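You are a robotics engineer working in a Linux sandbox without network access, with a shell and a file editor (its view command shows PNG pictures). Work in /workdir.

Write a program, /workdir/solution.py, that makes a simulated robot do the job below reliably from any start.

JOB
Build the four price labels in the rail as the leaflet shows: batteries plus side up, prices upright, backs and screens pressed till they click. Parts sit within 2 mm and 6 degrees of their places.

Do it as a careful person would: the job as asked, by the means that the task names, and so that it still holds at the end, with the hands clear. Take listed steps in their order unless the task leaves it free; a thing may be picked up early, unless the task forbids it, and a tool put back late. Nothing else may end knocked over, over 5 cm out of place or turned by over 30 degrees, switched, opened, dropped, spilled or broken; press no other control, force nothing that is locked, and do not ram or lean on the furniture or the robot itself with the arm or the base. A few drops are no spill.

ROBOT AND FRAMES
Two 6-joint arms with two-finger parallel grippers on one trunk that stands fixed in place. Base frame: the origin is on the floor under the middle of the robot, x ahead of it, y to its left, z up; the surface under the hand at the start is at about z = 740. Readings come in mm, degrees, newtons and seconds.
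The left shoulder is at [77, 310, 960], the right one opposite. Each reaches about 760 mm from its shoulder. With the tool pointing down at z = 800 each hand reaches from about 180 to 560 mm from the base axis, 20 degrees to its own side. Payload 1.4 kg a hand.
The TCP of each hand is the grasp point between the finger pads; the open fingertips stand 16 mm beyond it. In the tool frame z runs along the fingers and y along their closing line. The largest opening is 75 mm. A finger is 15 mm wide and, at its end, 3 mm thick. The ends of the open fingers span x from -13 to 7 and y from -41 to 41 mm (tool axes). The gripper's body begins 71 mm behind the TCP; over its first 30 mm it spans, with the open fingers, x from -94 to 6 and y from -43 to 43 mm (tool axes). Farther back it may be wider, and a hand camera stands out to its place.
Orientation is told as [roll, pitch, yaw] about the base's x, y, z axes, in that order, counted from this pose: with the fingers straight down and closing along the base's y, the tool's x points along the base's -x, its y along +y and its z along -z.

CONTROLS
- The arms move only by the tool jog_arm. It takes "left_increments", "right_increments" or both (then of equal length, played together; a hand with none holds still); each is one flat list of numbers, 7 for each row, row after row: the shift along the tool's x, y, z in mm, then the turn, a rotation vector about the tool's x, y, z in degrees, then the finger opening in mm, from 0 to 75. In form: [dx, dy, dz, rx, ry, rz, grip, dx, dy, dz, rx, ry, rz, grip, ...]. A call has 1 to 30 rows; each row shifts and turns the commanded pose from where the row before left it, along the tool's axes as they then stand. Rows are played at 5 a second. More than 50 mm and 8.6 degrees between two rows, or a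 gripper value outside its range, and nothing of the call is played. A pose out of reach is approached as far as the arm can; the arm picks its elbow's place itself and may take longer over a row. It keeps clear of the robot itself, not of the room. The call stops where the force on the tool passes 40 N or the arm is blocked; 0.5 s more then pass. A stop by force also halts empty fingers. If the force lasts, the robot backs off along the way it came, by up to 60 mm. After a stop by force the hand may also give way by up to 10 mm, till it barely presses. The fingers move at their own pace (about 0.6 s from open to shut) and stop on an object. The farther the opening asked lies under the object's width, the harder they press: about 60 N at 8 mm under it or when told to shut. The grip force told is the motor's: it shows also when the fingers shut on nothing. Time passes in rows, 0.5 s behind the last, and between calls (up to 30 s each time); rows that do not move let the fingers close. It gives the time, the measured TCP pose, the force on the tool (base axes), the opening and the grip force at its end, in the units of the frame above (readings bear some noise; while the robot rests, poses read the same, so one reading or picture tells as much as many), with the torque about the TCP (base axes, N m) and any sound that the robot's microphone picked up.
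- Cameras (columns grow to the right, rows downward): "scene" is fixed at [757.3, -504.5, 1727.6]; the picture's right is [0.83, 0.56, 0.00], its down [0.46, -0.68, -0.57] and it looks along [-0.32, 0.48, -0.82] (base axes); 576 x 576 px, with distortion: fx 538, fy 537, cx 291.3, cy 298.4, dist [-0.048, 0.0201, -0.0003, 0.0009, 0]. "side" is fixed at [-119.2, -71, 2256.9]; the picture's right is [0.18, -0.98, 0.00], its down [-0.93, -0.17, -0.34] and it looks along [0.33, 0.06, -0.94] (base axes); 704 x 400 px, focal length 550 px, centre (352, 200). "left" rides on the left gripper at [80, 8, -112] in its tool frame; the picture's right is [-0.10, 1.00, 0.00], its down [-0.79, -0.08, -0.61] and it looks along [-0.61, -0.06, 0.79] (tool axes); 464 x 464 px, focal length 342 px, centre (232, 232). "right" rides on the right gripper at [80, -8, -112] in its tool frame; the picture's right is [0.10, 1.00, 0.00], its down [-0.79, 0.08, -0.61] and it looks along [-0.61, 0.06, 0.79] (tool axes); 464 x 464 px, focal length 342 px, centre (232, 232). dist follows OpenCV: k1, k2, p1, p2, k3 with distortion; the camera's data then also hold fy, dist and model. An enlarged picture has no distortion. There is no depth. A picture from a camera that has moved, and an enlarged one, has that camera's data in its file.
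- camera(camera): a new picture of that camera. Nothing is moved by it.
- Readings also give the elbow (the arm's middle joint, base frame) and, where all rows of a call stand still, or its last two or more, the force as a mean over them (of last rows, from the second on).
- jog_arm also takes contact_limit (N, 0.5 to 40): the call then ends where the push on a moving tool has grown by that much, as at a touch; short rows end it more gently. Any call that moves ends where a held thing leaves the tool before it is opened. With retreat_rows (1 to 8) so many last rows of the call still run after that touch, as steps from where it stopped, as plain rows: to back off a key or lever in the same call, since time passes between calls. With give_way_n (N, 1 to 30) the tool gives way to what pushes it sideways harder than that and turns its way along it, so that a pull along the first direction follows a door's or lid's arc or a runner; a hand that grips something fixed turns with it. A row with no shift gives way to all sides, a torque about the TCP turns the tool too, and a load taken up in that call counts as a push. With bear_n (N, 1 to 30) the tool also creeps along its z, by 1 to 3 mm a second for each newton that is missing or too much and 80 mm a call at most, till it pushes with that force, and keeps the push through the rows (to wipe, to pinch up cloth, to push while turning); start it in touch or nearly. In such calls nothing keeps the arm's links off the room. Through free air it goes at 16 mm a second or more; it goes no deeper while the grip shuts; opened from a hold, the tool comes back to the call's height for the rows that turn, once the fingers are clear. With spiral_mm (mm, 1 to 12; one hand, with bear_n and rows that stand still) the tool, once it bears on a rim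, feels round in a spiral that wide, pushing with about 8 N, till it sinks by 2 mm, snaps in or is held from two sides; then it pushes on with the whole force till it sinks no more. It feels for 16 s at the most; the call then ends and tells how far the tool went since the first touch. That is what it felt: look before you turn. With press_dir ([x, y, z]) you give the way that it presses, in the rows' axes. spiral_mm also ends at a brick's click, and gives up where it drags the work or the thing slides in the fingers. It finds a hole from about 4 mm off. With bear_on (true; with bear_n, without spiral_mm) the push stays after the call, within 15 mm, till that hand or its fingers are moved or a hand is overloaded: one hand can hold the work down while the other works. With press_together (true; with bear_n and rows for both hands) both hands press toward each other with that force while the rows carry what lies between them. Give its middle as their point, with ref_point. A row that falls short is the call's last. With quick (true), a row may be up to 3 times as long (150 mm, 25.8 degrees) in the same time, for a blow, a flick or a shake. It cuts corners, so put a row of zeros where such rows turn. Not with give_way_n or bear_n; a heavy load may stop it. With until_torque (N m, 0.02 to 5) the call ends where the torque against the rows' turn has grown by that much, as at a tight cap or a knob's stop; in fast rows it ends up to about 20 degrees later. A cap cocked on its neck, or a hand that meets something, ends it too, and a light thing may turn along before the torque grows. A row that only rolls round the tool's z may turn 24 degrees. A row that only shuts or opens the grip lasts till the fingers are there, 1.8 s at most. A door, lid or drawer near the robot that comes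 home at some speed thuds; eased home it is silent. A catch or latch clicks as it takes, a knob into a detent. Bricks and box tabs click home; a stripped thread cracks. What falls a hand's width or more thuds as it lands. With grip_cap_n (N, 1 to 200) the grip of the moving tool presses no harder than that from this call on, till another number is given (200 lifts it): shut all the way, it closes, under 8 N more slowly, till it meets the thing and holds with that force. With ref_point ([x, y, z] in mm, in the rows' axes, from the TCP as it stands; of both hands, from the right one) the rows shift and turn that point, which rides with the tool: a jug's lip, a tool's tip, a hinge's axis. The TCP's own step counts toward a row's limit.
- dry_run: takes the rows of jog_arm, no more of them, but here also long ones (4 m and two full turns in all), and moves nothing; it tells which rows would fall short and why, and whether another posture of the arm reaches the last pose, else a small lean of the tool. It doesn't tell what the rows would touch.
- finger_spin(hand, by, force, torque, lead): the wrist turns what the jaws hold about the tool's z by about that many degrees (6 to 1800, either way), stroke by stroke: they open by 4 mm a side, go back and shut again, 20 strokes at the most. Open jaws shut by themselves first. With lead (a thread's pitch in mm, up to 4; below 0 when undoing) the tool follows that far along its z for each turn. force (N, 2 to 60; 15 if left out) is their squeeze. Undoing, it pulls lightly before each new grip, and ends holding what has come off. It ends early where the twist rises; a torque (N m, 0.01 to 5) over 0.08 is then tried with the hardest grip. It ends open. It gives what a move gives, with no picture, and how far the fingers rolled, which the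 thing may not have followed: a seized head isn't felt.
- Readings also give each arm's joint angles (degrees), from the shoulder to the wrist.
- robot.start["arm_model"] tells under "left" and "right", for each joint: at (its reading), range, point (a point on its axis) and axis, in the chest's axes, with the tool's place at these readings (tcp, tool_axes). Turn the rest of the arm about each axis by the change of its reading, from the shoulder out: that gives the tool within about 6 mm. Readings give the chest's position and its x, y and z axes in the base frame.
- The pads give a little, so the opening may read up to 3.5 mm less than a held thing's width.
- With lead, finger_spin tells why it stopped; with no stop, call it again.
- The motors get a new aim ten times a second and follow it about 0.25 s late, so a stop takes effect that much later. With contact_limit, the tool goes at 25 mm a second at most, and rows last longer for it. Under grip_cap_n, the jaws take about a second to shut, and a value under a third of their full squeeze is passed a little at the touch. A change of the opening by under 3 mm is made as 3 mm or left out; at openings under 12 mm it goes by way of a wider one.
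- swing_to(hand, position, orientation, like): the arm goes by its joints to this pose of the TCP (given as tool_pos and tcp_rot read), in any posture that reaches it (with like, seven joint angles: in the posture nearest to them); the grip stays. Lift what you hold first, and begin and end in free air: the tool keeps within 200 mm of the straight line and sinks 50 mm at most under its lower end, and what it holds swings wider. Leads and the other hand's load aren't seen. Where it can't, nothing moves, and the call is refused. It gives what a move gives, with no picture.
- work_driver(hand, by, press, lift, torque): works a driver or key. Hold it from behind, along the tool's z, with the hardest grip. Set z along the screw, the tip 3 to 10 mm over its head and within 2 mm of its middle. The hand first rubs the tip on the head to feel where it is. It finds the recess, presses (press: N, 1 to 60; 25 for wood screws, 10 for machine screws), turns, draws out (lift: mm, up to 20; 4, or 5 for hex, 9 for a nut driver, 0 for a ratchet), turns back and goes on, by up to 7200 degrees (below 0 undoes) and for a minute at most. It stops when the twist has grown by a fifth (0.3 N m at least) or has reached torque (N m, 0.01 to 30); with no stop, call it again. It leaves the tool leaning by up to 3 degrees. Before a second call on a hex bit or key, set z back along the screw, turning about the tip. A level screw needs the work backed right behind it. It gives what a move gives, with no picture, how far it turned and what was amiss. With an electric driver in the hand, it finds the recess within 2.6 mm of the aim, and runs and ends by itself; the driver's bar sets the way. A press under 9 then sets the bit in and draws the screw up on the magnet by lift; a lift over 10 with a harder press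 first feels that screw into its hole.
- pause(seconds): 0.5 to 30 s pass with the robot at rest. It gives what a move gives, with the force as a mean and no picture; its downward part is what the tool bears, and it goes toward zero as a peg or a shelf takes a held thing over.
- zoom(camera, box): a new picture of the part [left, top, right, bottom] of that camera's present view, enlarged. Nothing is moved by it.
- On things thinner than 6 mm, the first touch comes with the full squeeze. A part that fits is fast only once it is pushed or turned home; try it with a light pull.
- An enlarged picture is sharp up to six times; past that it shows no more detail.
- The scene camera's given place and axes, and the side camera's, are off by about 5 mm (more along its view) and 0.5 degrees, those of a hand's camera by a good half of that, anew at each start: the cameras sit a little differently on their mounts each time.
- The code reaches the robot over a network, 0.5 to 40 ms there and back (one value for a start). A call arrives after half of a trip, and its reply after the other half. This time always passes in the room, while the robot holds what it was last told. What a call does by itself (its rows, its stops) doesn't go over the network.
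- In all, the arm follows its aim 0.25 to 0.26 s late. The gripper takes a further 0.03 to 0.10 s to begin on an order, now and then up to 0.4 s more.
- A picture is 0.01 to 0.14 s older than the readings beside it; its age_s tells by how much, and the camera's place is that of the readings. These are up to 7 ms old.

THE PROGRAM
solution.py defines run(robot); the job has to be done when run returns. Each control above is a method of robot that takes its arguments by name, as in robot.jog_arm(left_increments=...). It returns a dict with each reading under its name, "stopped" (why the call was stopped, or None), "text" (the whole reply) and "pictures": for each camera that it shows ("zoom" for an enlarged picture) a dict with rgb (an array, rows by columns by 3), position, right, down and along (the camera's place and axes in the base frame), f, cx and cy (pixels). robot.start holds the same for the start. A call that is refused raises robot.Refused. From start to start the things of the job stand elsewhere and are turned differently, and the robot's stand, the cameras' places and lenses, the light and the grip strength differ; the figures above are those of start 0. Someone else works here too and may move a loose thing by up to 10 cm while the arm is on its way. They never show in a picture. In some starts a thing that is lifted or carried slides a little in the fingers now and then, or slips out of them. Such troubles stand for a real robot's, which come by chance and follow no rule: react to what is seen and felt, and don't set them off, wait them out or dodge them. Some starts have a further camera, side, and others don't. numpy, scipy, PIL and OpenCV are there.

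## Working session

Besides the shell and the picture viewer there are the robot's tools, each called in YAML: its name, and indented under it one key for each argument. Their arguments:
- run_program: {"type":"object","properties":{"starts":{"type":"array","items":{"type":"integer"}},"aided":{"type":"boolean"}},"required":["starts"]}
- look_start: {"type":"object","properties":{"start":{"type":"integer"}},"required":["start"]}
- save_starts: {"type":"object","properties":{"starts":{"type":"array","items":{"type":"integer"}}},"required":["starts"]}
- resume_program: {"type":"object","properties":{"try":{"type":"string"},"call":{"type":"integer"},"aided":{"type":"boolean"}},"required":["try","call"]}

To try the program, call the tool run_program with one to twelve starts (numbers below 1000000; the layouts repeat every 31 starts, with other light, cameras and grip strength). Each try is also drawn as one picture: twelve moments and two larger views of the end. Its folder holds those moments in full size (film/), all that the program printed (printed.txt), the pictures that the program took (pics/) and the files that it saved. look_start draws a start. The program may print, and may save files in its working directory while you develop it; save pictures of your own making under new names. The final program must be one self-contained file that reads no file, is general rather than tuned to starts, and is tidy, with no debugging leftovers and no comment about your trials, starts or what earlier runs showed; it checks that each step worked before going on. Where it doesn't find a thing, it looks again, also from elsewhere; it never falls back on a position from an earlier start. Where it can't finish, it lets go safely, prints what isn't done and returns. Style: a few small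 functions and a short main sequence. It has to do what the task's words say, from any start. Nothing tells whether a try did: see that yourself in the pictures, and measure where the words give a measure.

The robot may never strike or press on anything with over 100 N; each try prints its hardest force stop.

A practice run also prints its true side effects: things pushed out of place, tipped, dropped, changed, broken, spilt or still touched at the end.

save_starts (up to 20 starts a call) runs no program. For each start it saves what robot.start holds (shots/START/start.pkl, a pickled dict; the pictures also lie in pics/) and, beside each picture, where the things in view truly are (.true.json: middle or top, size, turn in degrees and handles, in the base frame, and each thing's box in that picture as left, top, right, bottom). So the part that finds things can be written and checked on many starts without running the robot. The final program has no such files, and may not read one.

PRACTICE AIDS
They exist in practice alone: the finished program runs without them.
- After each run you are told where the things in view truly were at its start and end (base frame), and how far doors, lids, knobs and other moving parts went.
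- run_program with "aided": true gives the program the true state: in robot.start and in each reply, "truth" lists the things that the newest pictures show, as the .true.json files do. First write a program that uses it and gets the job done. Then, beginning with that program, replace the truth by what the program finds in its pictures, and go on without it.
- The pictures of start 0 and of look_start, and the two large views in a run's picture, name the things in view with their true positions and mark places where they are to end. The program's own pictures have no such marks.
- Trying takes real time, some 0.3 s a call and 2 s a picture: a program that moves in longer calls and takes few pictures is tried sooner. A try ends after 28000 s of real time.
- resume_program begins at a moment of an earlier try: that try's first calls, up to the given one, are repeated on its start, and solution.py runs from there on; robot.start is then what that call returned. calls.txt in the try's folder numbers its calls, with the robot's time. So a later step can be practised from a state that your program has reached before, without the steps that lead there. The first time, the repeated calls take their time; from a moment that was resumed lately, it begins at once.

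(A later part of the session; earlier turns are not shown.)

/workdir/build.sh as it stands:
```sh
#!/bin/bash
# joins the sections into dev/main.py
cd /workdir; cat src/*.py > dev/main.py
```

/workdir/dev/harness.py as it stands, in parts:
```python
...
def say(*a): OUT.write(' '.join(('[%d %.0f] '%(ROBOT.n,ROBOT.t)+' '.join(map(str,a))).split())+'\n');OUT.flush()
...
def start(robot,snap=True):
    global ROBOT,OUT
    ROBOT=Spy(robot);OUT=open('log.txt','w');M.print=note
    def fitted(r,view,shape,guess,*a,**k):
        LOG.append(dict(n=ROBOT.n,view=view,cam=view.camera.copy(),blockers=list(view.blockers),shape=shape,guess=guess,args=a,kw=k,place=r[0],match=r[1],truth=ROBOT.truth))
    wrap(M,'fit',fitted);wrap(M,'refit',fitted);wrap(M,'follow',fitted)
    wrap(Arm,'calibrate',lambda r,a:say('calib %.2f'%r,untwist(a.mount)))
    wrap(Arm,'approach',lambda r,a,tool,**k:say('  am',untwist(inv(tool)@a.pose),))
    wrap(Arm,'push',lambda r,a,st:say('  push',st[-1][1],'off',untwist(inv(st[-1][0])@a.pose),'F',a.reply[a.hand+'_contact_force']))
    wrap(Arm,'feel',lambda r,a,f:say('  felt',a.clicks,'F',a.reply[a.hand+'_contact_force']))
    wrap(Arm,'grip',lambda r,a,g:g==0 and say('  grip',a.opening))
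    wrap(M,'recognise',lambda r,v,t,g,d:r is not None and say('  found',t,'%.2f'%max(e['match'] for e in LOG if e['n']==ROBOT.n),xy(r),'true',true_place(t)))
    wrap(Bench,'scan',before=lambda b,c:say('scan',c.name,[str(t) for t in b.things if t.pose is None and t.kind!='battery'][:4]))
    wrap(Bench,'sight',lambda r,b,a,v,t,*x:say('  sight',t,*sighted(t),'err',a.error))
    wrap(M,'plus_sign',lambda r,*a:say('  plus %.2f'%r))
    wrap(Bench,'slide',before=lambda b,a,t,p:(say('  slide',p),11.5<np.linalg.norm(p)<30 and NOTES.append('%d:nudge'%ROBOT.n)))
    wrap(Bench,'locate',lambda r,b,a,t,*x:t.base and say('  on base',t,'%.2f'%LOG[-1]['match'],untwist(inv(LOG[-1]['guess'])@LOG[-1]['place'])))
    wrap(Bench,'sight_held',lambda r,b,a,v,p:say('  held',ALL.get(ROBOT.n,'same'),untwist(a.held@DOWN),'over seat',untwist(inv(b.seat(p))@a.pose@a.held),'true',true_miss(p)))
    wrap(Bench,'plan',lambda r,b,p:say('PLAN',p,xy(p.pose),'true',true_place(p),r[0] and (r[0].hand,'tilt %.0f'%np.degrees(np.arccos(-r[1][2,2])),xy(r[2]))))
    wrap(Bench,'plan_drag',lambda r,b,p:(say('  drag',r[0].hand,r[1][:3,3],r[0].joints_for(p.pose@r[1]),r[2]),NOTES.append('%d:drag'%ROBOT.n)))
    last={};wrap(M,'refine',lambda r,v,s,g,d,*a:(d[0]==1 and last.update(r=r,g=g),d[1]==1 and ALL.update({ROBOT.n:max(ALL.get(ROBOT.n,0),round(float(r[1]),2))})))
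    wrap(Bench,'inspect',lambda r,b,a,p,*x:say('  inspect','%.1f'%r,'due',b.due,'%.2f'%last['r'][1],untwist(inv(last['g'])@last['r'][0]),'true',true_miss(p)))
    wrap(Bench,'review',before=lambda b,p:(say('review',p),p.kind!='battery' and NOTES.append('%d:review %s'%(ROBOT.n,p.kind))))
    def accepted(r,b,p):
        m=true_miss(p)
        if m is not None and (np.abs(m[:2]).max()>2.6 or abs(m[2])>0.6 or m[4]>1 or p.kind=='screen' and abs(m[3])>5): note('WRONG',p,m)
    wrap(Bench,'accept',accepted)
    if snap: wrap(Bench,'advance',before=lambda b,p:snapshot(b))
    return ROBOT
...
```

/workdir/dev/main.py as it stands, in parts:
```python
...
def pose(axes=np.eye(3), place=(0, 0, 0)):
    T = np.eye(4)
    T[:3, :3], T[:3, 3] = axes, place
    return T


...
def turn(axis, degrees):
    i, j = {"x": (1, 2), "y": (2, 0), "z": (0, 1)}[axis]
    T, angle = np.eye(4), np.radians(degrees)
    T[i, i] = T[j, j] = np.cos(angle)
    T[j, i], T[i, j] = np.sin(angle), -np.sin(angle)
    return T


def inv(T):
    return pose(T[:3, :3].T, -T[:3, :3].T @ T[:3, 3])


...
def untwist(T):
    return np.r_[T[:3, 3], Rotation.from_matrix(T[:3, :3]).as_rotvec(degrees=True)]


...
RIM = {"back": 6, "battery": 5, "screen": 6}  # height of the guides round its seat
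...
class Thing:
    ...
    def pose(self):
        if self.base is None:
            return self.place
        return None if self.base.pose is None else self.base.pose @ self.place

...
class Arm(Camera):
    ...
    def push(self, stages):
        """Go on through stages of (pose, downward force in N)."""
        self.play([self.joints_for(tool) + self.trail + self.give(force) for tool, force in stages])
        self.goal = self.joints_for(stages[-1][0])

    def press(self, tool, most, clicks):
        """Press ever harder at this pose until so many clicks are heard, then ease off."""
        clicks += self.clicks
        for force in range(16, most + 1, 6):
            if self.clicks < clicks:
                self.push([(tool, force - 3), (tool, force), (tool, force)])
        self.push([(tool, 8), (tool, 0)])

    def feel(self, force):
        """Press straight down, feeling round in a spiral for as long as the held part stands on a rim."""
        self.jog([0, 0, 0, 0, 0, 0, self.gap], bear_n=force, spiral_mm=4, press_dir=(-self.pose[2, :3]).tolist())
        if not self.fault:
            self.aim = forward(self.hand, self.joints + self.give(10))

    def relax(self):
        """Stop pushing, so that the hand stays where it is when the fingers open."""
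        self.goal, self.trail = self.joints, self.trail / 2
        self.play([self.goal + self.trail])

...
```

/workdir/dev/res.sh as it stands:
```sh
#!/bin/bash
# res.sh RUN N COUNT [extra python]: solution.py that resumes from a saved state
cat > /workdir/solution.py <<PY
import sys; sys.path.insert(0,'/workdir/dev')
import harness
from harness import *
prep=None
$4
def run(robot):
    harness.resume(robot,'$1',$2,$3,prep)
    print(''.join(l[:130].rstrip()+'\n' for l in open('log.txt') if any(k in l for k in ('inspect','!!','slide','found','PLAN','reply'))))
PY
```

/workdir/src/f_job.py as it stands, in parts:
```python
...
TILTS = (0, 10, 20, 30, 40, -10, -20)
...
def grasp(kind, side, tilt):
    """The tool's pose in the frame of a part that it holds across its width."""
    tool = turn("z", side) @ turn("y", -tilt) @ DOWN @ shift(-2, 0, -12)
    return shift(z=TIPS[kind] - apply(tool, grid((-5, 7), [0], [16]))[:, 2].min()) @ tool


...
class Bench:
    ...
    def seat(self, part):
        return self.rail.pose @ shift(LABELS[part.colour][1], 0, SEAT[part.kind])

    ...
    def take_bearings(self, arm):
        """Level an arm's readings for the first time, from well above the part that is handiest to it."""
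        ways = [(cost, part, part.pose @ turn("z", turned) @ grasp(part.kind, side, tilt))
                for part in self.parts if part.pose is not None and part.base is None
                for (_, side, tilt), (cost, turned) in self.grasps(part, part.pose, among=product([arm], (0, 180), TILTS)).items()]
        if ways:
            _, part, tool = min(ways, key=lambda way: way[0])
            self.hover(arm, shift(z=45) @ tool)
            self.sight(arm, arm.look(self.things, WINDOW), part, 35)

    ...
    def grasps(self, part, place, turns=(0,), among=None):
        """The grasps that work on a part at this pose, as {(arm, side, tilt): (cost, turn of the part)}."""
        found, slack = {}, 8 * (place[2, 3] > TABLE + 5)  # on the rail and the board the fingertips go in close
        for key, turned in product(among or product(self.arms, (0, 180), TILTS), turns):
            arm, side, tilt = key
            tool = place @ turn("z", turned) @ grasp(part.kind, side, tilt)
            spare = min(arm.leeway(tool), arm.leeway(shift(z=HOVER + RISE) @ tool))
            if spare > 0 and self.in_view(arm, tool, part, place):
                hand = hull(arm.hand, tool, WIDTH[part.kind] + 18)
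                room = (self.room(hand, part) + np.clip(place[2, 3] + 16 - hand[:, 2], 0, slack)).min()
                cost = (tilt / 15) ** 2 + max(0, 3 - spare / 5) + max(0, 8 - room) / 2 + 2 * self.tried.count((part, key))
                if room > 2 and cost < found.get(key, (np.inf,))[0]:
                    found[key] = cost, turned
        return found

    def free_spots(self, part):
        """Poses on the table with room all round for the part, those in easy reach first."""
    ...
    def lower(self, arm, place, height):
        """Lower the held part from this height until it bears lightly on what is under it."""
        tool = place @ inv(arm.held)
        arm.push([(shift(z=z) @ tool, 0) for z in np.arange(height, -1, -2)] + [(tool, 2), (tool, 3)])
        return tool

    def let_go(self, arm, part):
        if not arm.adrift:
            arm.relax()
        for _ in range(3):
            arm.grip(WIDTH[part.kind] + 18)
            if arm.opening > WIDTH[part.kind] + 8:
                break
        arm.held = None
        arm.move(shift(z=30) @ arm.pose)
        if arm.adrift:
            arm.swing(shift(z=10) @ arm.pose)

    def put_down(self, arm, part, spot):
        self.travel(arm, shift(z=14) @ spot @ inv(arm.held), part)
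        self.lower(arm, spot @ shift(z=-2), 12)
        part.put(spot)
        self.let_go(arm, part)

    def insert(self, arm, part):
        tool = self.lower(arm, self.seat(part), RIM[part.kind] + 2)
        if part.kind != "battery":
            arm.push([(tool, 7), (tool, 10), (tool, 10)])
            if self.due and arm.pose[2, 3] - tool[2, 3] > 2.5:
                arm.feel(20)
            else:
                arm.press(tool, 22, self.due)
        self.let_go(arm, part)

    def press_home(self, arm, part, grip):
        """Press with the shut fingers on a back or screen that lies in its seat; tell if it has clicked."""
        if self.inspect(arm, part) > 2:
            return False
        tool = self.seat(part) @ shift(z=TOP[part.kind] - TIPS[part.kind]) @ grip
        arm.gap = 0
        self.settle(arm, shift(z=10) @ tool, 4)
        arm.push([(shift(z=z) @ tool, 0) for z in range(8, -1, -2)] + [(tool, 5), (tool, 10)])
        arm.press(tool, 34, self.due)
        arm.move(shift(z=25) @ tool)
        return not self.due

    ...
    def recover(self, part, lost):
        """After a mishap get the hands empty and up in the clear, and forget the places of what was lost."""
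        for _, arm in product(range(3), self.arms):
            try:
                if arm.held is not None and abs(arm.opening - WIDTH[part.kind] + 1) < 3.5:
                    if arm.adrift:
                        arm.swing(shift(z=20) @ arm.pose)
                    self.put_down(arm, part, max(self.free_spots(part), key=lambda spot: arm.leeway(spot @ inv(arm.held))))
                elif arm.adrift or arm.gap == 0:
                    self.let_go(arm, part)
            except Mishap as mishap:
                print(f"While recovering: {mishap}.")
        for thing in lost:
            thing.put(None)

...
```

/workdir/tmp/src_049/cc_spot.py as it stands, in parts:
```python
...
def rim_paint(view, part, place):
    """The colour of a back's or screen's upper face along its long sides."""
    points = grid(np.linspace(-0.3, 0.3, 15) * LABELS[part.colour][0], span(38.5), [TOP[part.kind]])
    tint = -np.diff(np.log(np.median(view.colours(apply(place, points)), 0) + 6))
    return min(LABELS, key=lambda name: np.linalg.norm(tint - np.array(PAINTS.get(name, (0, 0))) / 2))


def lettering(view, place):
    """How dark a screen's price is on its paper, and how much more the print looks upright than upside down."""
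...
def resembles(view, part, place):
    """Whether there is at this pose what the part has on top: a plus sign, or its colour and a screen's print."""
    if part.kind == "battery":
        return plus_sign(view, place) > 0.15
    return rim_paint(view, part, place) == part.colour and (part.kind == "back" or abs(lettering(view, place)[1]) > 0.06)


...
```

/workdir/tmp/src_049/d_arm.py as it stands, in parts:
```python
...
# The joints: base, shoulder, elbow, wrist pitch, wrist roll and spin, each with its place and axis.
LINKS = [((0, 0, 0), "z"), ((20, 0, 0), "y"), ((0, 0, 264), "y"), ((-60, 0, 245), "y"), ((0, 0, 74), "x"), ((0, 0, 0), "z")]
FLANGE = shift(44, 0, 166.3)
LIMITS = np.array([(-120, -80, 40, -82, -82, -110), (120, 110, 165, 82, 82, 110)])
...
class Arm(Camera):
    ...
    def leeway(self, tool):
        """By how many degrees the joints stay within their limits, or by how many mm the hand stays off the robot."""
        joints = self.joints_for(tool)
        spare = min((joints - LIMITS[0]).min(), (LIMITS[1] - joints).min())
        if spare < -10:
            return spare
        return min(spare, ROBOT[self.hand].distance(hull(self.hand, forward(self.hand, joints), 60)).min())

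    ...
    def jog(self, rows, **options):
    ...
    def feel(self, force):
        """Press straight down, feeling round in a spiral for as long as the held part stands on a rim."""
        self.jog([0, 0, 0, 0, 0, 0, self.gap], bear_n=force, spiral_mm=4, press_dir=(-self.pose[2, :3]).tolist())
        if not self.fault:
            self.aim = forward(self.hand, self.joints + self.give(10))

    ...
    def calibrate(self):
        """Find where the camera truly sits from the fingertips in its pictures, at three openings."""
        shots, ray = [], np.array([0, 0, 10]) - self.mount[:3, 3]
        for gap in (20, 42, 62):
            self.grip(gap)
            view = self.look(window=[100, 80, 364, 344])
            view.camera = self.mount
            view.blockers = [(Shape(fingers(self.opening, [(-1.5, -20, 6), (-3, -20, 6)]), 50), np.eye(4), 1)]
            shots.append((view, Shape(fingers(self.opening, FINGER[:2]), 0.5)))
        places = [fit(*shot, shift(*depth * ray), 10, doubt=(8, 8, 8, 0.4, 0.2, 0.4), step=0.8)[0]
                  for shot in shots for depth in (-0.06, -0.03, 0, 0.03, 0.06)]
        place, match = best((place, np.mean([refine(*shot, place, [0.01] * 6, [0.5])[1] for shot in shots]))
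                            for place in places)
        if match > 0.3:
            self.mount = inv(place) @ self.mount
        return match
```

```bash
cd /workdir; python - <<'E'
p='src/f_job.py';s=open(p).read()
a=s.index('    def insert(self');b=s.index('    def press_home(self')
s=s[:a]+'''    def insert(self, arm, part):
        """Set the part into its seat, and press a back or screen till it clicks."""
        try:
            tool = self.lower(arm, self.seat(part), RIM[part.kind] + 2)
            if part.kind != "battery":
                arm.push([(tool, 7), (tool, 10), (tool, 10)])
                if self.due and arm.pose[2, 3] - tool[2, 3] > 2.5:
                    arm.feel(20)
                else:
                    arm.press(tool, 22, self.due)
        finally:  # it may be fast in the rail, so it is never carried off from here
            self.let_go(arm, part)

'''+s[b:]
open(p,'w').write(s)
E
./build.sh; dev/res.sh 038_start126 74 2 "def prep(b,part):
    todo=[1,0];f=Arm.press
    def press(a,tool,most,clicks):
        if todo:
            if todo.pop(0): a.push([(tool,k) for k in (20,30,40,50,60,60)])
            else: a.aim,a.goal,a.adrift=a.read,a.joints,True;raise Mishap('early fault')
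        return f(a,tool,most,clicks)
    Arm.press=press;g=Bench.press_home
    def ph(s,*a):
        k=todo[:];todo.clear();r=g(s,*a);todo.extend(k);return r
    Bench.press_home=ph"; grep -l "passed its limit\|blocked" runs/0[234]*/log.txt
```

```text
runs/024_start8/log.txt
runs/027_start5/log.txt
runs/031_start111/log.txt
runs/031_start120/log.txt
runs/042_start148/log.txt
```

resume_program:
  try: "038_start126"
  call: 74
  aided: true

```text
start 126: the program ran to its end; ended at 259 s after 75 calls; force stops 2, the hardest at 51 N; side effects: none; picture: runs/053_start126/film.png
truly, at the start (base frame, mm): label rail middle [421.0, 92.0, 751.0], turned -90.0 degrees; coin battery middle [501.0, 118.0, 759.0], turned -84.0 degrees; coin battery middle [507.0, 58.0, 759.0], turned -84.0 degrees; coin battery middle [514.0, -2.0, 759.0], turned -84.0 degrees; coin battery middle [521.0, -61.0, 759.0], turned -84.0 degrees; green label back middle [313.0, 577.0, 751.0], turned 114.0 degrees; green label screen middle [500.0, -184.0, 746.0], turned 24.0 degrees; white label back middle [508.0, 277.0, 751.0], turned -76.0 degrees; white label screen middle [307.0, -87.0, 746.0], turned 108.0 degrees; red label back middle [281.0, 224.0, 751.0], turned -127.0 degrees; red label screen middle [364.0, -340.0, 746.0], turned 56.0 degrees; yellow label back middle [440.0, 441.0, 751.0], turned 16.0 degrees; yellow label screen middle [326.0, -223.0, 746.0], turned 130.0 degrees; battery board middle [511.0, 28.0, 748.0], turned -84.0 degrees; leaflet middle [698.0, 90.0, 873.0], turned -81.0 degrees
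truly, at the end (base frame, mm): label rail middle [421.0, 92.0, 751.0], turned -90.0 degrees; coin battery middle [501.0, 118.0, 759.0], turned -84.0 degrees; coin battery middle [507.0, 58.0, 759.0], turned -84.0 degrees; coin battery middle [514.0, -2.0, 759.0], turned -84.0 degrees; coin battery middle [521.0, -61.0, 759.0], turned -84.0 degrees; green label back middle [421.0, 242.0, 767.0], turned -91.0 degrees; green label screen middle [500.0, -184.0, 746.0], turned 24.0 degrees; white label back middle [421.0, 138.0, 767.0], turned -91.0 degrees; white label screen middle [307.0, -87.0, 746.0], turned 108.0 degrees; red label back middle [421.0, 40.0, 767.0], turned 90.0 degrees; red label screen middle [364.0, -340.0, 746.0], turned 56.0 degrees; yellow label back middle [421.0, -52.0, 767.0], turned -90.0 degrees; yellow label screen middle [326.0, -223.0, 746.0], turned 130.0 degrees; battery board middle [511.0, 28.0, 748.0], turned -84.0 degrees; leaflet middle [698.0, 90.0, 873.0], turned -81.0 degrees
[True, True]
92:left arm stopped in row 5 (left hand): force on tool passed its limit ; 102:review back; 130:early fault.; 140:review back | 27 pictures, 100 s
[74 132] PLAN red label's back [289.7 219.2 740. 52.7] true [([281.0, 224.0, 751.0], -127.0, 0)] ('left', 'tilt 0', None)
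[89 166] reply stopped in row 5 (left hand): the force on the tool passed its limit at 44 N (the readings are from after the stop)
[92 169] !! Mishap: the left arm stopped in row 5 (left hand): the force on the tool passed its limit at 44 N (the readings are fr
[105 185] inspect 0.1 due 0 0.77 [-0.1 0.1 0.2 0. -0.1 -0.3] true [ 0. 0. 0. -180. 0.]
[109 193] PLAN yellow label's back [446.9 435.6 740. 15.9] true [([440.0, 441.0, 751.0], 16.0, 0)] ('left', 'tilt 20', None)
[128 232] reply stopped in row 1 (left hand): the force on the tool passed its limit at 51 N (the readings are from after the stop
[130 234] !! Mishap: early fault.
[144 250] inspect 0.4 due 1 0.78 [-0.4 -0.1 0.9 0. 0.4 0.1] true [0. 0. 1. 0. 0.]
[147 257] reply ['heard: snap']
```

```bash
cd /workdir; for r in 027_start5 031_start111 031_start120 053_start126; do echo == $r; grep -B3 -A1 "reply stopped" runs/$r/log.txt | cut -c1-190 | head -14; done
```

```text
== 027_start5
[57 122] held 0.65 [10.3 -0. 23. -0. 30.4 0. ] over seat [-0.7 -0.6 20.7 -0.1 0.7 0.1] true [-11. -17. 9. -1. 5.]
[57 122] !! Trying again: the rail is not where it was expected.
[59 133] push 3 off [-8.7 0.8 -4.1 -0.8 -1. 0.9] F [-2.1, 1.4, 9.8]
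[60 134] reply stopped in row 1 (left hand): the force on the tool passed its limit at 40 N (the readings are from after the stop); the commanded []
[60 134] !! Stopping: the left arm stopped in row 1 (left hand): the force on the tool passed its limit at 40 N (the readings are from after the stop); the commanded pose is now the measured
== 031_start111
[221 439] grip 43.2
[222 439] held 0.93 [ 4. -0. 21.3 15.8 0.1 179.2] over seat [518.2 86.7 -33.4 -0. -0.2 -50.3] true [517.5 87.4 -31. -50. 0. ]
[224 448] push 3 off [-2.5 1.2 -4.9 0.1 -0.1 0.3] F [0.9, 1.3, 10.6]
[225 448] reply stopped in row 1 (right hand): the force on the tool passed its limit at 40 N (the readings are from after the stop); the commande []
[227 450] PLAN green label's screen [ 330. 0. 740. -120.] true [([332.0, 4.0, 746.0], -120.0, 0)] ('left', 'tilt 0', None)
--
[309 617] grip 42.8
[310 617] held 0.94 [ 6.8 0. 24.2 -0.1 20.2 -0. ] over seat [167.1 126.1 -35.3 0.2 -0. 127.1] true [166.8 126.4 -31. 127. 0. ]
[313 627] push 3 off [ 1. 4.1 -6.1 -0.5 -0.1 0.3] F [-1.0, -2.5, 8.6]
[314 628] reply stopped in row 1 (right hand): the force on the tool passed its limit at 40 N (the readings are from after the stop); the commande []
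[316 630] PLAN yellow label's screen [330. 60. 740. -30.] true [([333.0, 65.0, 746.0], -30.0, 0)] ('right', 'tilt 0', None)
== 031_start120
[125 239] held same [ 2.8 -0.1 15.3 0. -0. 0. ] over seat [ 1.1 0.7 8.3 -0.1 -0. -0.1] true [ 1. 1. 7. -180. 0.]
[125 239] sight rail 0.68 [ 0.7 0.1 0.2 -0. -0. 0.2] err [ 0.2 0.2 -0.1 -1.1 -1. 4.5 -11.3 -0.8 2.2]
[126 241] push 3 off [-1.5 0.6 -7.2 0.2 -0.4 0.4] F [-1.2, -0.1, 12.6]
[127 242] reply stopped in row 1 (right hand): the force on the tool passed its limit at 40 N (the readings are from after the stop); the commande []
[130 244] sight rail 0.65 [-1.2 0.8 1.4 -0. 0. 0. ] err [ 0.2 0.1 -0.2 -1. -0.9 4.4 -11.5 -0.2 1.1]
== 053_start126
[86 160] sight rail 0.77 [ 0.2 -0. 0.1 -0.1 -0.1 -0. ] err [ 0. 0. 0.1 1.3 0.2 -1.7 12. -0.4 0.8]
[87 163] push 3 off [ 0.3 -0.3 -1. -0.3 0.4 0.3] F [0.5, -1.0, 8.2]
[88 164] push 10 off [-0.6 -1.3 0.8 -0.1 0.3 0.3] F [-0.4, 2.0, 13.2]
[89 166] reply stopped in row 5 (left hand): the force on the tool passed its limit at 44 N (the readings are from after the stop); the commanded ['heard: snap']
[92 169] !! Mishap: the left arm stopped in row 5 (left hand): the force on the tool passed its limit at 44 N (the readings are from after the stop); the commanded pose is now the measured o
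--
[125 228] sight rail 0.78 [ 0.4 -0.2 -0.1 -0.1 -0. -0. ] err [ 0. 0.2 0.2 1.2 0. -1.8 12. -1. 1.6]
[126 230] push 3 off [-1.7 0.5 -2.8 -0.3 0. 0.4] F [0.7, -0.1, 7.9]
[127 232] push 10 off [-0.8 -0.2 -1.6 -0.3 0.1 0.3] F [1.2, 0.1, 15.7]
[128 232] reply stopped in row 1 (left hand): the force on the tool passed its limit at 51 N (the readings are from after the stop); the commanded []
[130 234] !! Mishap: early fault.
```

```bash
cd /workdir; grep -A3 "felt" runs/03[3-8]*/log.txt | cut -c1-200 | head -30; python - <<'E'
p='src/f_job.py';s=open(p).read()
a='''        if not arm.adrift:
            arm.relax()'''
assert a in s
s=s.replace(a,'''        if not arm.fault:
            arm.relax()''')
open(p,'w').write(s)
E
./build.sh; awk 'length>120{print FILENAME": "FNR": "length}' src/*.py
```

```text
runs/033_start123/log.txt:[107 198] felt 1 F [9.0, 3.9, 1.9]
runs/033_start123/log.txt-[111 202] sight rail 0.74 [ 1.2 -0.9 2.9 0.1 -0.3 0.2] err [-0.2 0.1 0.1 -0.5 -1.2 -1.7 2.3 1.6 2.2]
runs/033_start123/log.txt-[111 202] inspect True due 0 0.81 [ 0. -0. 0.1 -0.1 0.2 -0.5] true [-0. -0.9 0. -1. 0. ]
runs/033_start123/log.txt-[111 202] PLAN yellow label's back [248.8 45.3 740. -34.5] true [([246.0, 40.0, 751.0], -35.0, 0)] ('right', 'tilt 10', None)
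--
runs/033_start123/log.txt:[125 247] felt 1 F [-4.9, -3.0, 11.6]
runs/033_start123/log.txt-[129 251] sight rail 0.84 [-1.6 -2.7 1.5 -0.1 -0.1 0.4] err [-0. 0.2 -0. 0.4 -0.9 -1.2 6.3 1.5 2.9]
runs/033_start123/log.txt-[129 251] inspect True due 1 0.67 [ 0.1 0.6 1.1 -0.1 -0.2 -0.2] true [ 0. -0.5 1. -1. 0. ]
runs/033_start123/log.txt-[129 251] review yellow label's back
--
runs/035_start128/log.txt:[86 169] felt 3 F [-0.7, 0.6, 1.8]
runs/035_start128/log.txt-[89 172] PLAN yellow label's back [542.7 296.1 740. 157.7] true [([552.0, 295.0, 751.0], -22.0, 0)] ('left', 'tilt 10', None)
runs/035_start128/log.txt-[91 178] am [ 0.2 0.9 1. -0. 0.2 -0.1]
runs/035_start128/log.txt-[92 178] sight yellow label's back 0.80 [-4.3 -2.8 -2.8 -0.4 -0.4 0.1] err [ 0.2 -0.4 -0.2 -3.9 1. -1.6 -26.1 6.8 -2.4]
--
runs/035_start128/log.txt:[104 208] felt 4 F [-1.7, 0.3, 2.7]
runs/035_start128/log.txt-[107 212] PLAN green label's battery [543.7 -72. 756.8 91.5] true [([550.0, 102.0, 759.0], -88.0, 0), ([552.0, 42.0, 759.0], -88.0, 0), ([553.0, -18.0, 759.0], -88.0, 0), ([5
runs/035_start128/log.txt-[110 222] am [-4.6 2.6 4.5 0.4 -0.7 0.3]
runs/035_start128/log.txt-[111 225] am [ 0.7 5.3 -2.7 -0.8 0.2 0.4]
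--
runs/035_start131/log.txt:[51 115] felt 0 F [6.8, 1.4, 10.2]
runs/035_start131/log.txt-[54 118] review green label's back
runs/035_start131/log.txt-[56 122] am [-0.3 1. -0.5 0.1 -0.2 0.2]
runs/035_start131/log.txt-[57 122] sight rail 0.66 [-1. 0.4 1. 0.4 0.2 0.1] err [ 0. -0.1 0.1 -1.7 0.3 -0.8 1.7 0.3 1.6]
--
runs/035_start133/log.txt:[313 598] felt 4 F [1.9, 2.5, 1.7]
--
runs/035_start134/log.txt:[119 207] felt 3 F [-0.8, 0.6, 1.5]
runs/035_start134/log.txt-[122 210] PLAN yellow label's back [354.2 188.2 740. 4.6] true [([358.0, 245.0, 751.0], 4.0, 0)] ('left', 'tilt 0', array([410., 40., 740., -60.]))
runs/035_start134/log.txt-[124 219] am [-2.6 0.2 -0.8 0.1 -0.2 0.1]
src/cc_spot.py: 78: 121
src/d_arm.py: 6: 124
src/f_job.py: 189: 131
src/f_job.py: 264: 122
src/f_job.py: 491: 123
```

```bash
cd /workdir; python - <<'E'
def edit(p,*pairs):
    s=open(p).read()
    for a,b in pairs:
        assert s.count(a)==1,(a,s.count(a));s=s.replace(a,b)
    open(p,'w').write(s)
edit('src/d_arm.py',('''        self.jog([0, 0, 0, 0, 0, 0, self.gap], bear_n=force, spiral_mm=4, press_dir=(-self.pose[2, :3]).tolist())
        if not self.fault:
''','''        clicks = self.clicks
        self.jog([0, 0, 0, 0, 0, 0, self.gap], bear_n=force, spiral_mm=4, press_dir=(-self.pose[2, :3]).tolist())
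        if not self.fault and self.clicks == clicks:  # then some of the push is left
'''),
('''LINKS = [((0, 0, 0), "z"), ((20, 0, 0), "y"), ((0, 0, 264), "y"), ((-60, 0, 245), "y"), ((0, 0, 74), "x"), ((0, 0, 0), "z")]''',
'''LINKS = [((0, 0, 0), "z"), ((20, 0, 0), "y"), ((0, 0, 264), "y"),
         ((-60, 0, 245), "y"), ((0, 0, 74), "x"), ((0, 0, 0), "z")]'''),
('''            self.mount = inv(place) @ self.mount
        return match
''','''            self.mount = inv(place) @ self.mount
'''))
edit('src/cc_spot.py',('''    return rim_paint(view, part, place) == part.colour and (part.kind == "back" or abs(lettering(view, place)[1]) > 0.06)
''','''    printed = abs(lettering(view, place)[1]) > 0.06
    return rim_paint(view, part, place) == part.colour and (printed or part.kind == "back")
'''))
edit('src/f_job.py',('''        ways = [(cost, part, part.pose @ turn("z", turned) @ grasp(part.kind, side, tilt))
                for part in self.parts if part.pose is not None and part.base is None
                for (_, side, tilt), (cost, turned) in self.grasps(part, part.pose, among=product([arm], (0, 180), TILTS)).items()]
''','''        own = list(product([arm], (0, 180), TILTS))
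        ways = [(cost, part, part.pose @ grasp(part.kind, side, tilt))
                for part in self.parts if part.pose is not None and part.base is None
                for (_, side, tilt), (cost, _) in self.grasps(part, part.pose, among=own).items()]
'''),
('''                cost = (tilt / 15) ** 2 + max(0, 3 - spare / 5) + max(0, 8 - room) / 2 + 2 * self.tried.count((part, key))
''','''                cost = (tilt / 15) ** 2 + max(0, 3 - spare / 5) + max(0, 8 - room) / 2
                cost += 2 * self.tried.count((part, key))
'''),
('''                    self.put_down(arm, part, max(self.free_spots(part), key=lambda spot: arm.leeway(spot @ inv(arm.held))))
''','''                    spot = max(self.free_spots(part), key=lambda spot: arm.leeway(spot @ inv(arm.held)))
                    self.put_down(arm, part, spot)
'''))
edit('dev/harness.py',("say('calib %.2f'%r,untwist(a.mount))","say('calib',untwist(a.mount))"))
E
./build.sh; awk 'length>120{print FILENAME": "FNR": "length}' src/*.py; cp dev/solution_dev.py solution.py; cat solution.py
```

```text
import sys; sys.path.insert(0,'/workdir/dev')
import harness
def run(robot):
    harness.whole(robot)
```

run_program:
  starts: [179,155,160,161,163,165]
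  aided: true

```text
start 179: the program ran to its end; ended at 725 s after 360 calls; force stops 0; side effects: none; picture: runs/054_start179/film.png
truly, at the start (base frame, mm): label rail middle [451.0, -102.0, 751.0], turned 98.0 degrees; coin battery middle [559.0, -17.0, 759.0], turned -87.0 degrees; coin battery middle [562.0, -77.0, 759.0], turned -87.0 degrees; coin battery middle [565.0, -137.0, 759.0], turned -87.0 degrees; coin battery middle [568.0, -197.0, 759.0], turned -87.0 degrees; green label back middle [534.0, 376.0, 751.0], turned -164.0 degrees; green label screen middle [258.0, -234.0, 746.0], turned 67.0 degrees; white label back middle [665.0, 223.0, 751.0], turned 15.0 degrees; white label screen middle [758.0, -382.0, 746.0], turned -2.0 degrees; red label back middle [374.0, 205.0, 751.0], turned -43.0 degrees; red label screen middle [440.0, -395.0, 746.0], turned -164.0 degrees; yellow label back middle [544.0, 194.0, 751.0], turned -158.0 degrees; yellow label screen middle [501.0, -528.0, 746.0], turned 29.0 degrees; battery board middle [563.0, -107.0, 748.0], turned -87.0 degrees
truly, at the end (base frame, mm): label rail middle [451.0, -102.0, 751.0], turned 98.0 degrees; coin battery middle [432.0, 41.0, 774.0], turned -143.0 degrees; coin battery middle [444.0, -50.0, 774.0], turned -8.0 degrees; coin battery middle [457.0, -147.0, 774.0], turned 97.0 degrees; coin battery middle [470.0, -250.0, 774.0], turned -110.0 degrees; green label back middle [471.0, -250.0, 767.0], turned -83.0 degrees; green label screen middle [471.0, -250.0, 777.0], turned 97.0 degrees; white label back middle [457.0, -147.0, 767.0], turned -82.0 degrees; white label screen middle [457.0, -147.0, 777.0], turned 97.0 degrees; red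 label back middle [444.0, -50.0, 767.0], turned -83.0 degrees; red label screen middle [444.0, -50.0, 777.0], turned 97.0 degrees; yellow label back middle [432.0, 41.0, 767.0], turned 97.0 degrees; yellow label screen middle [432.0, 41.0, 777.0], turned 97.0 degrees; battery board middle [562.0, -107.0, 748.0], turned -88.0 degrees
114:review back; 282:drag; 313:review screen | 90 pictures, 643 s

start 155: the program ran to its end; ended at 688 s after 355 calls; force stops 0; side effects: none; picture: runs/054_start155/film.png
truly, at the start (base frame, mm): label rail middle [418.0, 57.0, 751.0], turned 87.0 degrees; coin battery middle [527.0, 159.0, 759.0], turned -96.0 degrees; coin battery middle [520.0, 99.0, 759.0], turned -96.0 degrees; coin battery middle [514.0, 39.0, 759.0], turned -96.0 degrees; coin battery middle [508.0, -20.0, 759.0], turned -96.0 degrees; green label back middle [339.0, 515.0, 751.0], turned 3.0 degrees; green label screen middle [590.0, -199.0, 746.0], turned -173.0 degrees; white label back middle [596.0, 484.0, 751.0], turned -120.0 degrees; white label screen middle [331.0, -222.0, 746.0], turned 10.0 degrees; red label back middle [261.0, 327.0, 751.0], turned 90.0 degrees; red label screen middle [197.0, -284.0, 746.0], turned -62.0 degrees; yellow label back middle [498.0, 431.0, 751.0], turned 129.0 degrees; yellow label screen middle [450.0, -437.0, 746.0], turned 150.0 degrees; battery board middle [517.0, 69.0, 748.0], turned -96.0 degrees
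truly, at the end (base frame, mm): label rail middle [418.0, 57.0, 751.0], turned 87.0 degrees; coin battery middle [424.0, 201.0, 774.0], turned -79.0 degrees; coin battery middle [420.0, 109.0, 774.0], turned -64.0 degrees; green label back middle [411.0, -93.0, 767.0], turned -92.0 degrees; green label screen middle [411.0, -93.0, 777.0], turned 87.0 degrees; white label back middle [416.0, 11.0, 767.0], turned 87.0 degrees; white label screen middle [416.0, 11.0, 777.0], turned 87.0 degrees; red label back middle [420.0, 109.0, 767.0], turned 87.0 degrees; red label screen middle [420.0, 109.0, 777.0], turned 87.0 degrees; yellow label back middle [424.0, 201.0, 767.0], turned 87.0 degrees; yellow label screen middle [424.0, 201.0, 777.0], turned 87.0 degrees; battery board middle [516.0, 69.0, 748.0], turned -96.0 degrees; end cap middle [393.0, -657.0, 754.0], turned 0.0 degrees
52:review back; 86:red back is not where it was expected.; 292:drag | 93 pictures, 641 s

start 160: the program ran to its end; ended at 670 s after 345 calls; force stops 0; side effects: none; picture: runs/054_start160/film.png
truly, at the start (base frame, mm): label rail middle [471.0, -108.0, 751.0], turned -90.0 degrees; coin battery middle [565.0, 12.0, 759.0], turned -87.0 degrees; coin battery middle [568.0, -48.0, 759.0], turned -87.0 degrees; coin battery middle [570.0, -108.0, 759.0], turned -87.0 degrees; coin battery middle [573.0, -168.0, 759.0], turned -87.0 degrees; green label back middle [558.0, 204.0, 751.0], turned 171.0 degrees; green label screen middle [578.0, -288.0, 746.0], turned -121.0 degrees; white label back middle [456.0, 298.0, 751.0], turned 72.0 degrees; white label screen middle [338.0, -355.0, 746.0], turned 134.0 degrees; red label back middle [328.0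, -93.0, 751.0], turned -97.0 degrees; red label screen middle [329.0, -483.0, 746.0], turned -33.0 degrees; yellow label back middle [448.0, 181.0, 751.0], turned -145.0 degrees; yellow label screen middle [682.0, -490.0, 746.0], turned 100.0 degrees; battery board middle [569.0, -78.0, 748.0], turned -87.0 degrees
truly, at the end (base frame, mm): label rail middle [471.0, -108.0, 751.0], turned -90.0 degrees; coin battery middle [471.0, 42.0, 774.0], turned -136.0 degrees; coin battery middle [471.0, -62.0, 774.0], turned -15.0 degrees; coin battery middle [472.0, -160.0, 774.0], turned -12.0 degrees; coin battery middle [471.0, -252.0, 774.0], turned -80.0 degrees; green label back middle [471.0, 42.0, 767.0], turned 90.0 degrees; green label screen middle [471.0, 42.0, 777.0], turned -91.0 degrees; white label back middle [471.0, -62.0, 767.0], turned -90.0 degrees; white label screen middle [471.0, -62.0, 777.0], turned -91.0 degrees; red label back middle [471.0, -160.0, 767.0], turned -90.0 degrees; red label screen middle [471.0, -160.0, 777.0], turned -91.0 degrees; yellow label back middle [471.0, -252.0, 767.0], turned 90.0 degrees; yellow label screen middle [471.0, -252.0, 777.0], turned -91.0 degrees
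254:review screen; 301:drag | 94 pictures, 642 s

start 161: the program ran to its end; ended at 663 s after 333 calls; force stops 0; side effects: none; picture: runs/054_start161/film.png
truly, at the start (base frame, mm): label rail middle [382.0, 69.0, 751.0], turned 88.0 degrees; coin battery middle [523.0, 116.0, 759.0], turned -90.0 degrees; coin battery middle [523.0, 56.0, 759.0], turned -90.0 degrees; coin battery middle [523.0, -4.0, 759.0], turned -90.0 degrees; coin battery middle [523.0, -64.0, 759.0], turned -90.0 degrees; green label back middle [380.0, 506.0, 751.0], turned -44.0 degrees; green label screen middle [269.0, -268.0, 746.0], turned 69.0 degrees; white label back middle [582.0, 545.0, 751.0], turned -163.0 degrees; white label screen middle [511.0, -161.0, 746.0], turned -96.0 degrees; red label back middle [212.0, 358.0, 751.0], turned -78.0 degrees; red label screen middle [646.0, -316.0, 746.0], turned -81.0 degrees; yellow label back middle [517.0, 463.0, 751.0], turned -175.0 degrees; yellow label screen middle [395.0, -352.0, 746.0], turned -112.0 degrees; battery board middle [523.0, 26.0, 748.0], turned -90.0 degrees
truly, at the end (base frame, mm): label rail middle [382.0, 69.0, 751.0], turned 88.0 degrees; coin battery middle [388.0, 213.0, 774.0], turned -64.0 degrees; coin battery middle [385.0, 122.0, 774.0], turned -48.0 degrees; coin battery middle [381.0, 23.0, 774.0], turned -30.0 degrees; coin battery middle [376.0, -81.0, 774.0], turned -137.0 degrees; green label back middle [376.0, -80.0, 767.0], turned -93.0 degrees; green label screen middle [376.0, -80.0, 777.0], turned 87.0 degrees; white label back middle [380.0, 23.0, 767.0], turned 87.0 degrees; white label screen middle [380.0, 23.0, 777.0], turned 87.0 degrees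; red label back middle [384.0, 121.0, 767.0], turned -93.0 degrees; red label screen middle [384.0, 121.0, 777.0], turned 87.0 degrees; yellow label back middle [388.0, 213.0, 767.0], turned 87.0 degrees; yellow label screen middle [388.0, 213.0, 777.0], turned 87.0 degrees; end cap middle [393.0, -607.0, 754.0], turned 0.0 degrees
72:drag; 268:drag | 91 pictures, 620 s

start 163: the program ran to its end; ended at 121 s after 62 calls; force stops 0; side effects: none; picture: runs/054_start163/film.png
truly, at the start (base frame, mm): label rail middle [469.0, 97.0, 751.0], turned -92.0 degrees; coin battery middle [569.0, 178.0, 759.0], turned -87.0 degrees; coin battery middle [572.0, 118.0, 759.0], turned -87.0 degrees; coin battery middle [575.0, 58.0, 759.0], turned -87.0 degrees; coin battery middle [579.0, -2.0, 759.0], turned -87.0 degrees; green label back middle [479.0, 392.0, 751.0], turned 34.0 degrees; green label screen middle [549.0, -215.0, 746.0], turned -156.0 degrees; white label back middle [724.0, 447.0, 751.0], turned 134.0 degrees; white label screen middle [257.0, -321.0, 746.0], turned -4.0 degrees; red label back middle [438.0, 504.0, 751.0], turned 106.0 degrees; red label screen middle [338.0, 39.0, 746.0], turned -70.0 degrees; yellow label back middle [370.0, 324.0, 751.0], turned 94.0 degrees; yellow label screen middle [432.0, -238.0, 746.0], turned 59.0 degrees; battery board middle [574.0, 88.0, 748.0], turned -87.0 degrees
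truly, at the end (base frame, mm): label rail middle [469.0, 97.0, 751.0], turned -92.0 degrees; coin battery middle [569.0, 178.0, 759.0], turned -87.0 degrees; coin battery middle [572.0, 118.0, 759.0], turned -87.0 degrees; coin battery middle [575.0, 58.0, 759.0], turned -87.0 degrees; coin battery middle [579.0, -2.0, 759.0], turned -87.0 degrees; green label back middle [476.0, 247.0, 767.0], turned 87.0 degrees; green label screen middle [549.0, -215.0, 746.0], turned -156.0 degrees; white label back middle [822.0, 438.0, 751.0], turned 139.0 degrees; white label screen middle [257.0, -321.0, 746.0], turned -4.0 degrees; red label back middle [438.0, 504.0, 751.0], turned 106.0 degrees; red label screen middle [338.0, 39.0, 746.0], turned -70.0 degrees; yellow label back middle [370.0, 324.0, 751.0], turned 94.0 degrees; yellow label screen middle [432.0, -238.0, 746.0], turned 59.0 degrees; end cap middle [443.0, -607.0, 754.0], turned 0.0 degrees
54:drag; 58:white back is not where it was expected.; 61:white back is out of reach.; 61:white back is out of reach.; 61:white back is out of reach.; 61:white back is out of reach.; 61:white back is out of reach.; 61:Not built in: white back, red back, yellow back, green battery, white  | 28 pictures, 153 s

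start 165: the program ran to its end; ended at 946 s after 490 calls; force stops 0; side effects: none; picture: runs/054_start165/film.png
truly, at the start (base frame, mm): label rail middle [345.0, -68.0, 751.0], turned -68.0 degrees; coin battery middle [504.0, 7.0, 759.0], turned -90.0 degrees; coin battery middle [504.0, -53.0, 759.0], turned -90.0 degrees; coin battery middle [504.0, -113.0, 759.0], turned -90.0 degrees; coin battery middle [504.0, -173.0, 759.0], turned -90.0 degrees; green label back middle [612.0, 310.0, 751.0], turned -97.0 degrees; green label screen middle [280.0, -518.0, 746.0], turned -66.0 degrees; white label back middle [464.0, 217.0, 751.0], turned -14.0 degrees; white label screen middle [422.0, -359.0, 746.0], turned -103.0 degrees; red label back middle [396.0, 327.0, 751.0], turned -5.0 degrees; red label screen middle [330.0, -323.0, 746.0], turned 122.0 degrees; yellow label back middle [354.0, 185.0, 751.0], turned 5.0 degrees; yellow label screen middle [553.0, -344.0, 746.0], turned 101.0 degrees; battery board middle [504.0, -83.0, 748.0], turned -90.0 degrees; leaflet middle [647.0, -14.0, 873.0], turned -90.0 degrees
truly, at the end (base frame, mm): label rail middle [412.0, 252.0, 751.0], turned 44.0 degrees; coin battery middle [450.0, 288.0, 774.0], turned 29.0 degrees; coin battery middle [516.0, 352.0, 774.0], turned 30.0 degrees; green label back middle [304.0, 148.0, 767.0], turned -137.0 degrees; green label screen middle [304.0, 148.0, 777.0], turned 43.0 degrees; white label back middle [379.0, 220.0, 767.0], turned 43.0 degrees; white label screen middle [379.0, 220.0, 777.0], turned 44.0 degrees; red label back middle [450.0, 288.0, 767.0], turned 44.0 degrees; red label screen middle [450.0, 288.0, 777.0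], turned 43.0 degrees; yellow label back middle [516.0, 352.0, 767.0], turned -137.0 degrees; yellow label screen middle [516.0, 352.0, 777.0], turned 43.0 degrees
35:drag; 313:review screen; 365:white screen can't be lined up with its seat.; 379:white screen does not look as it should.; 405:review screen; 408:rail is not where it was expected.; 410:review screen | 139 pictures, 939 s
```

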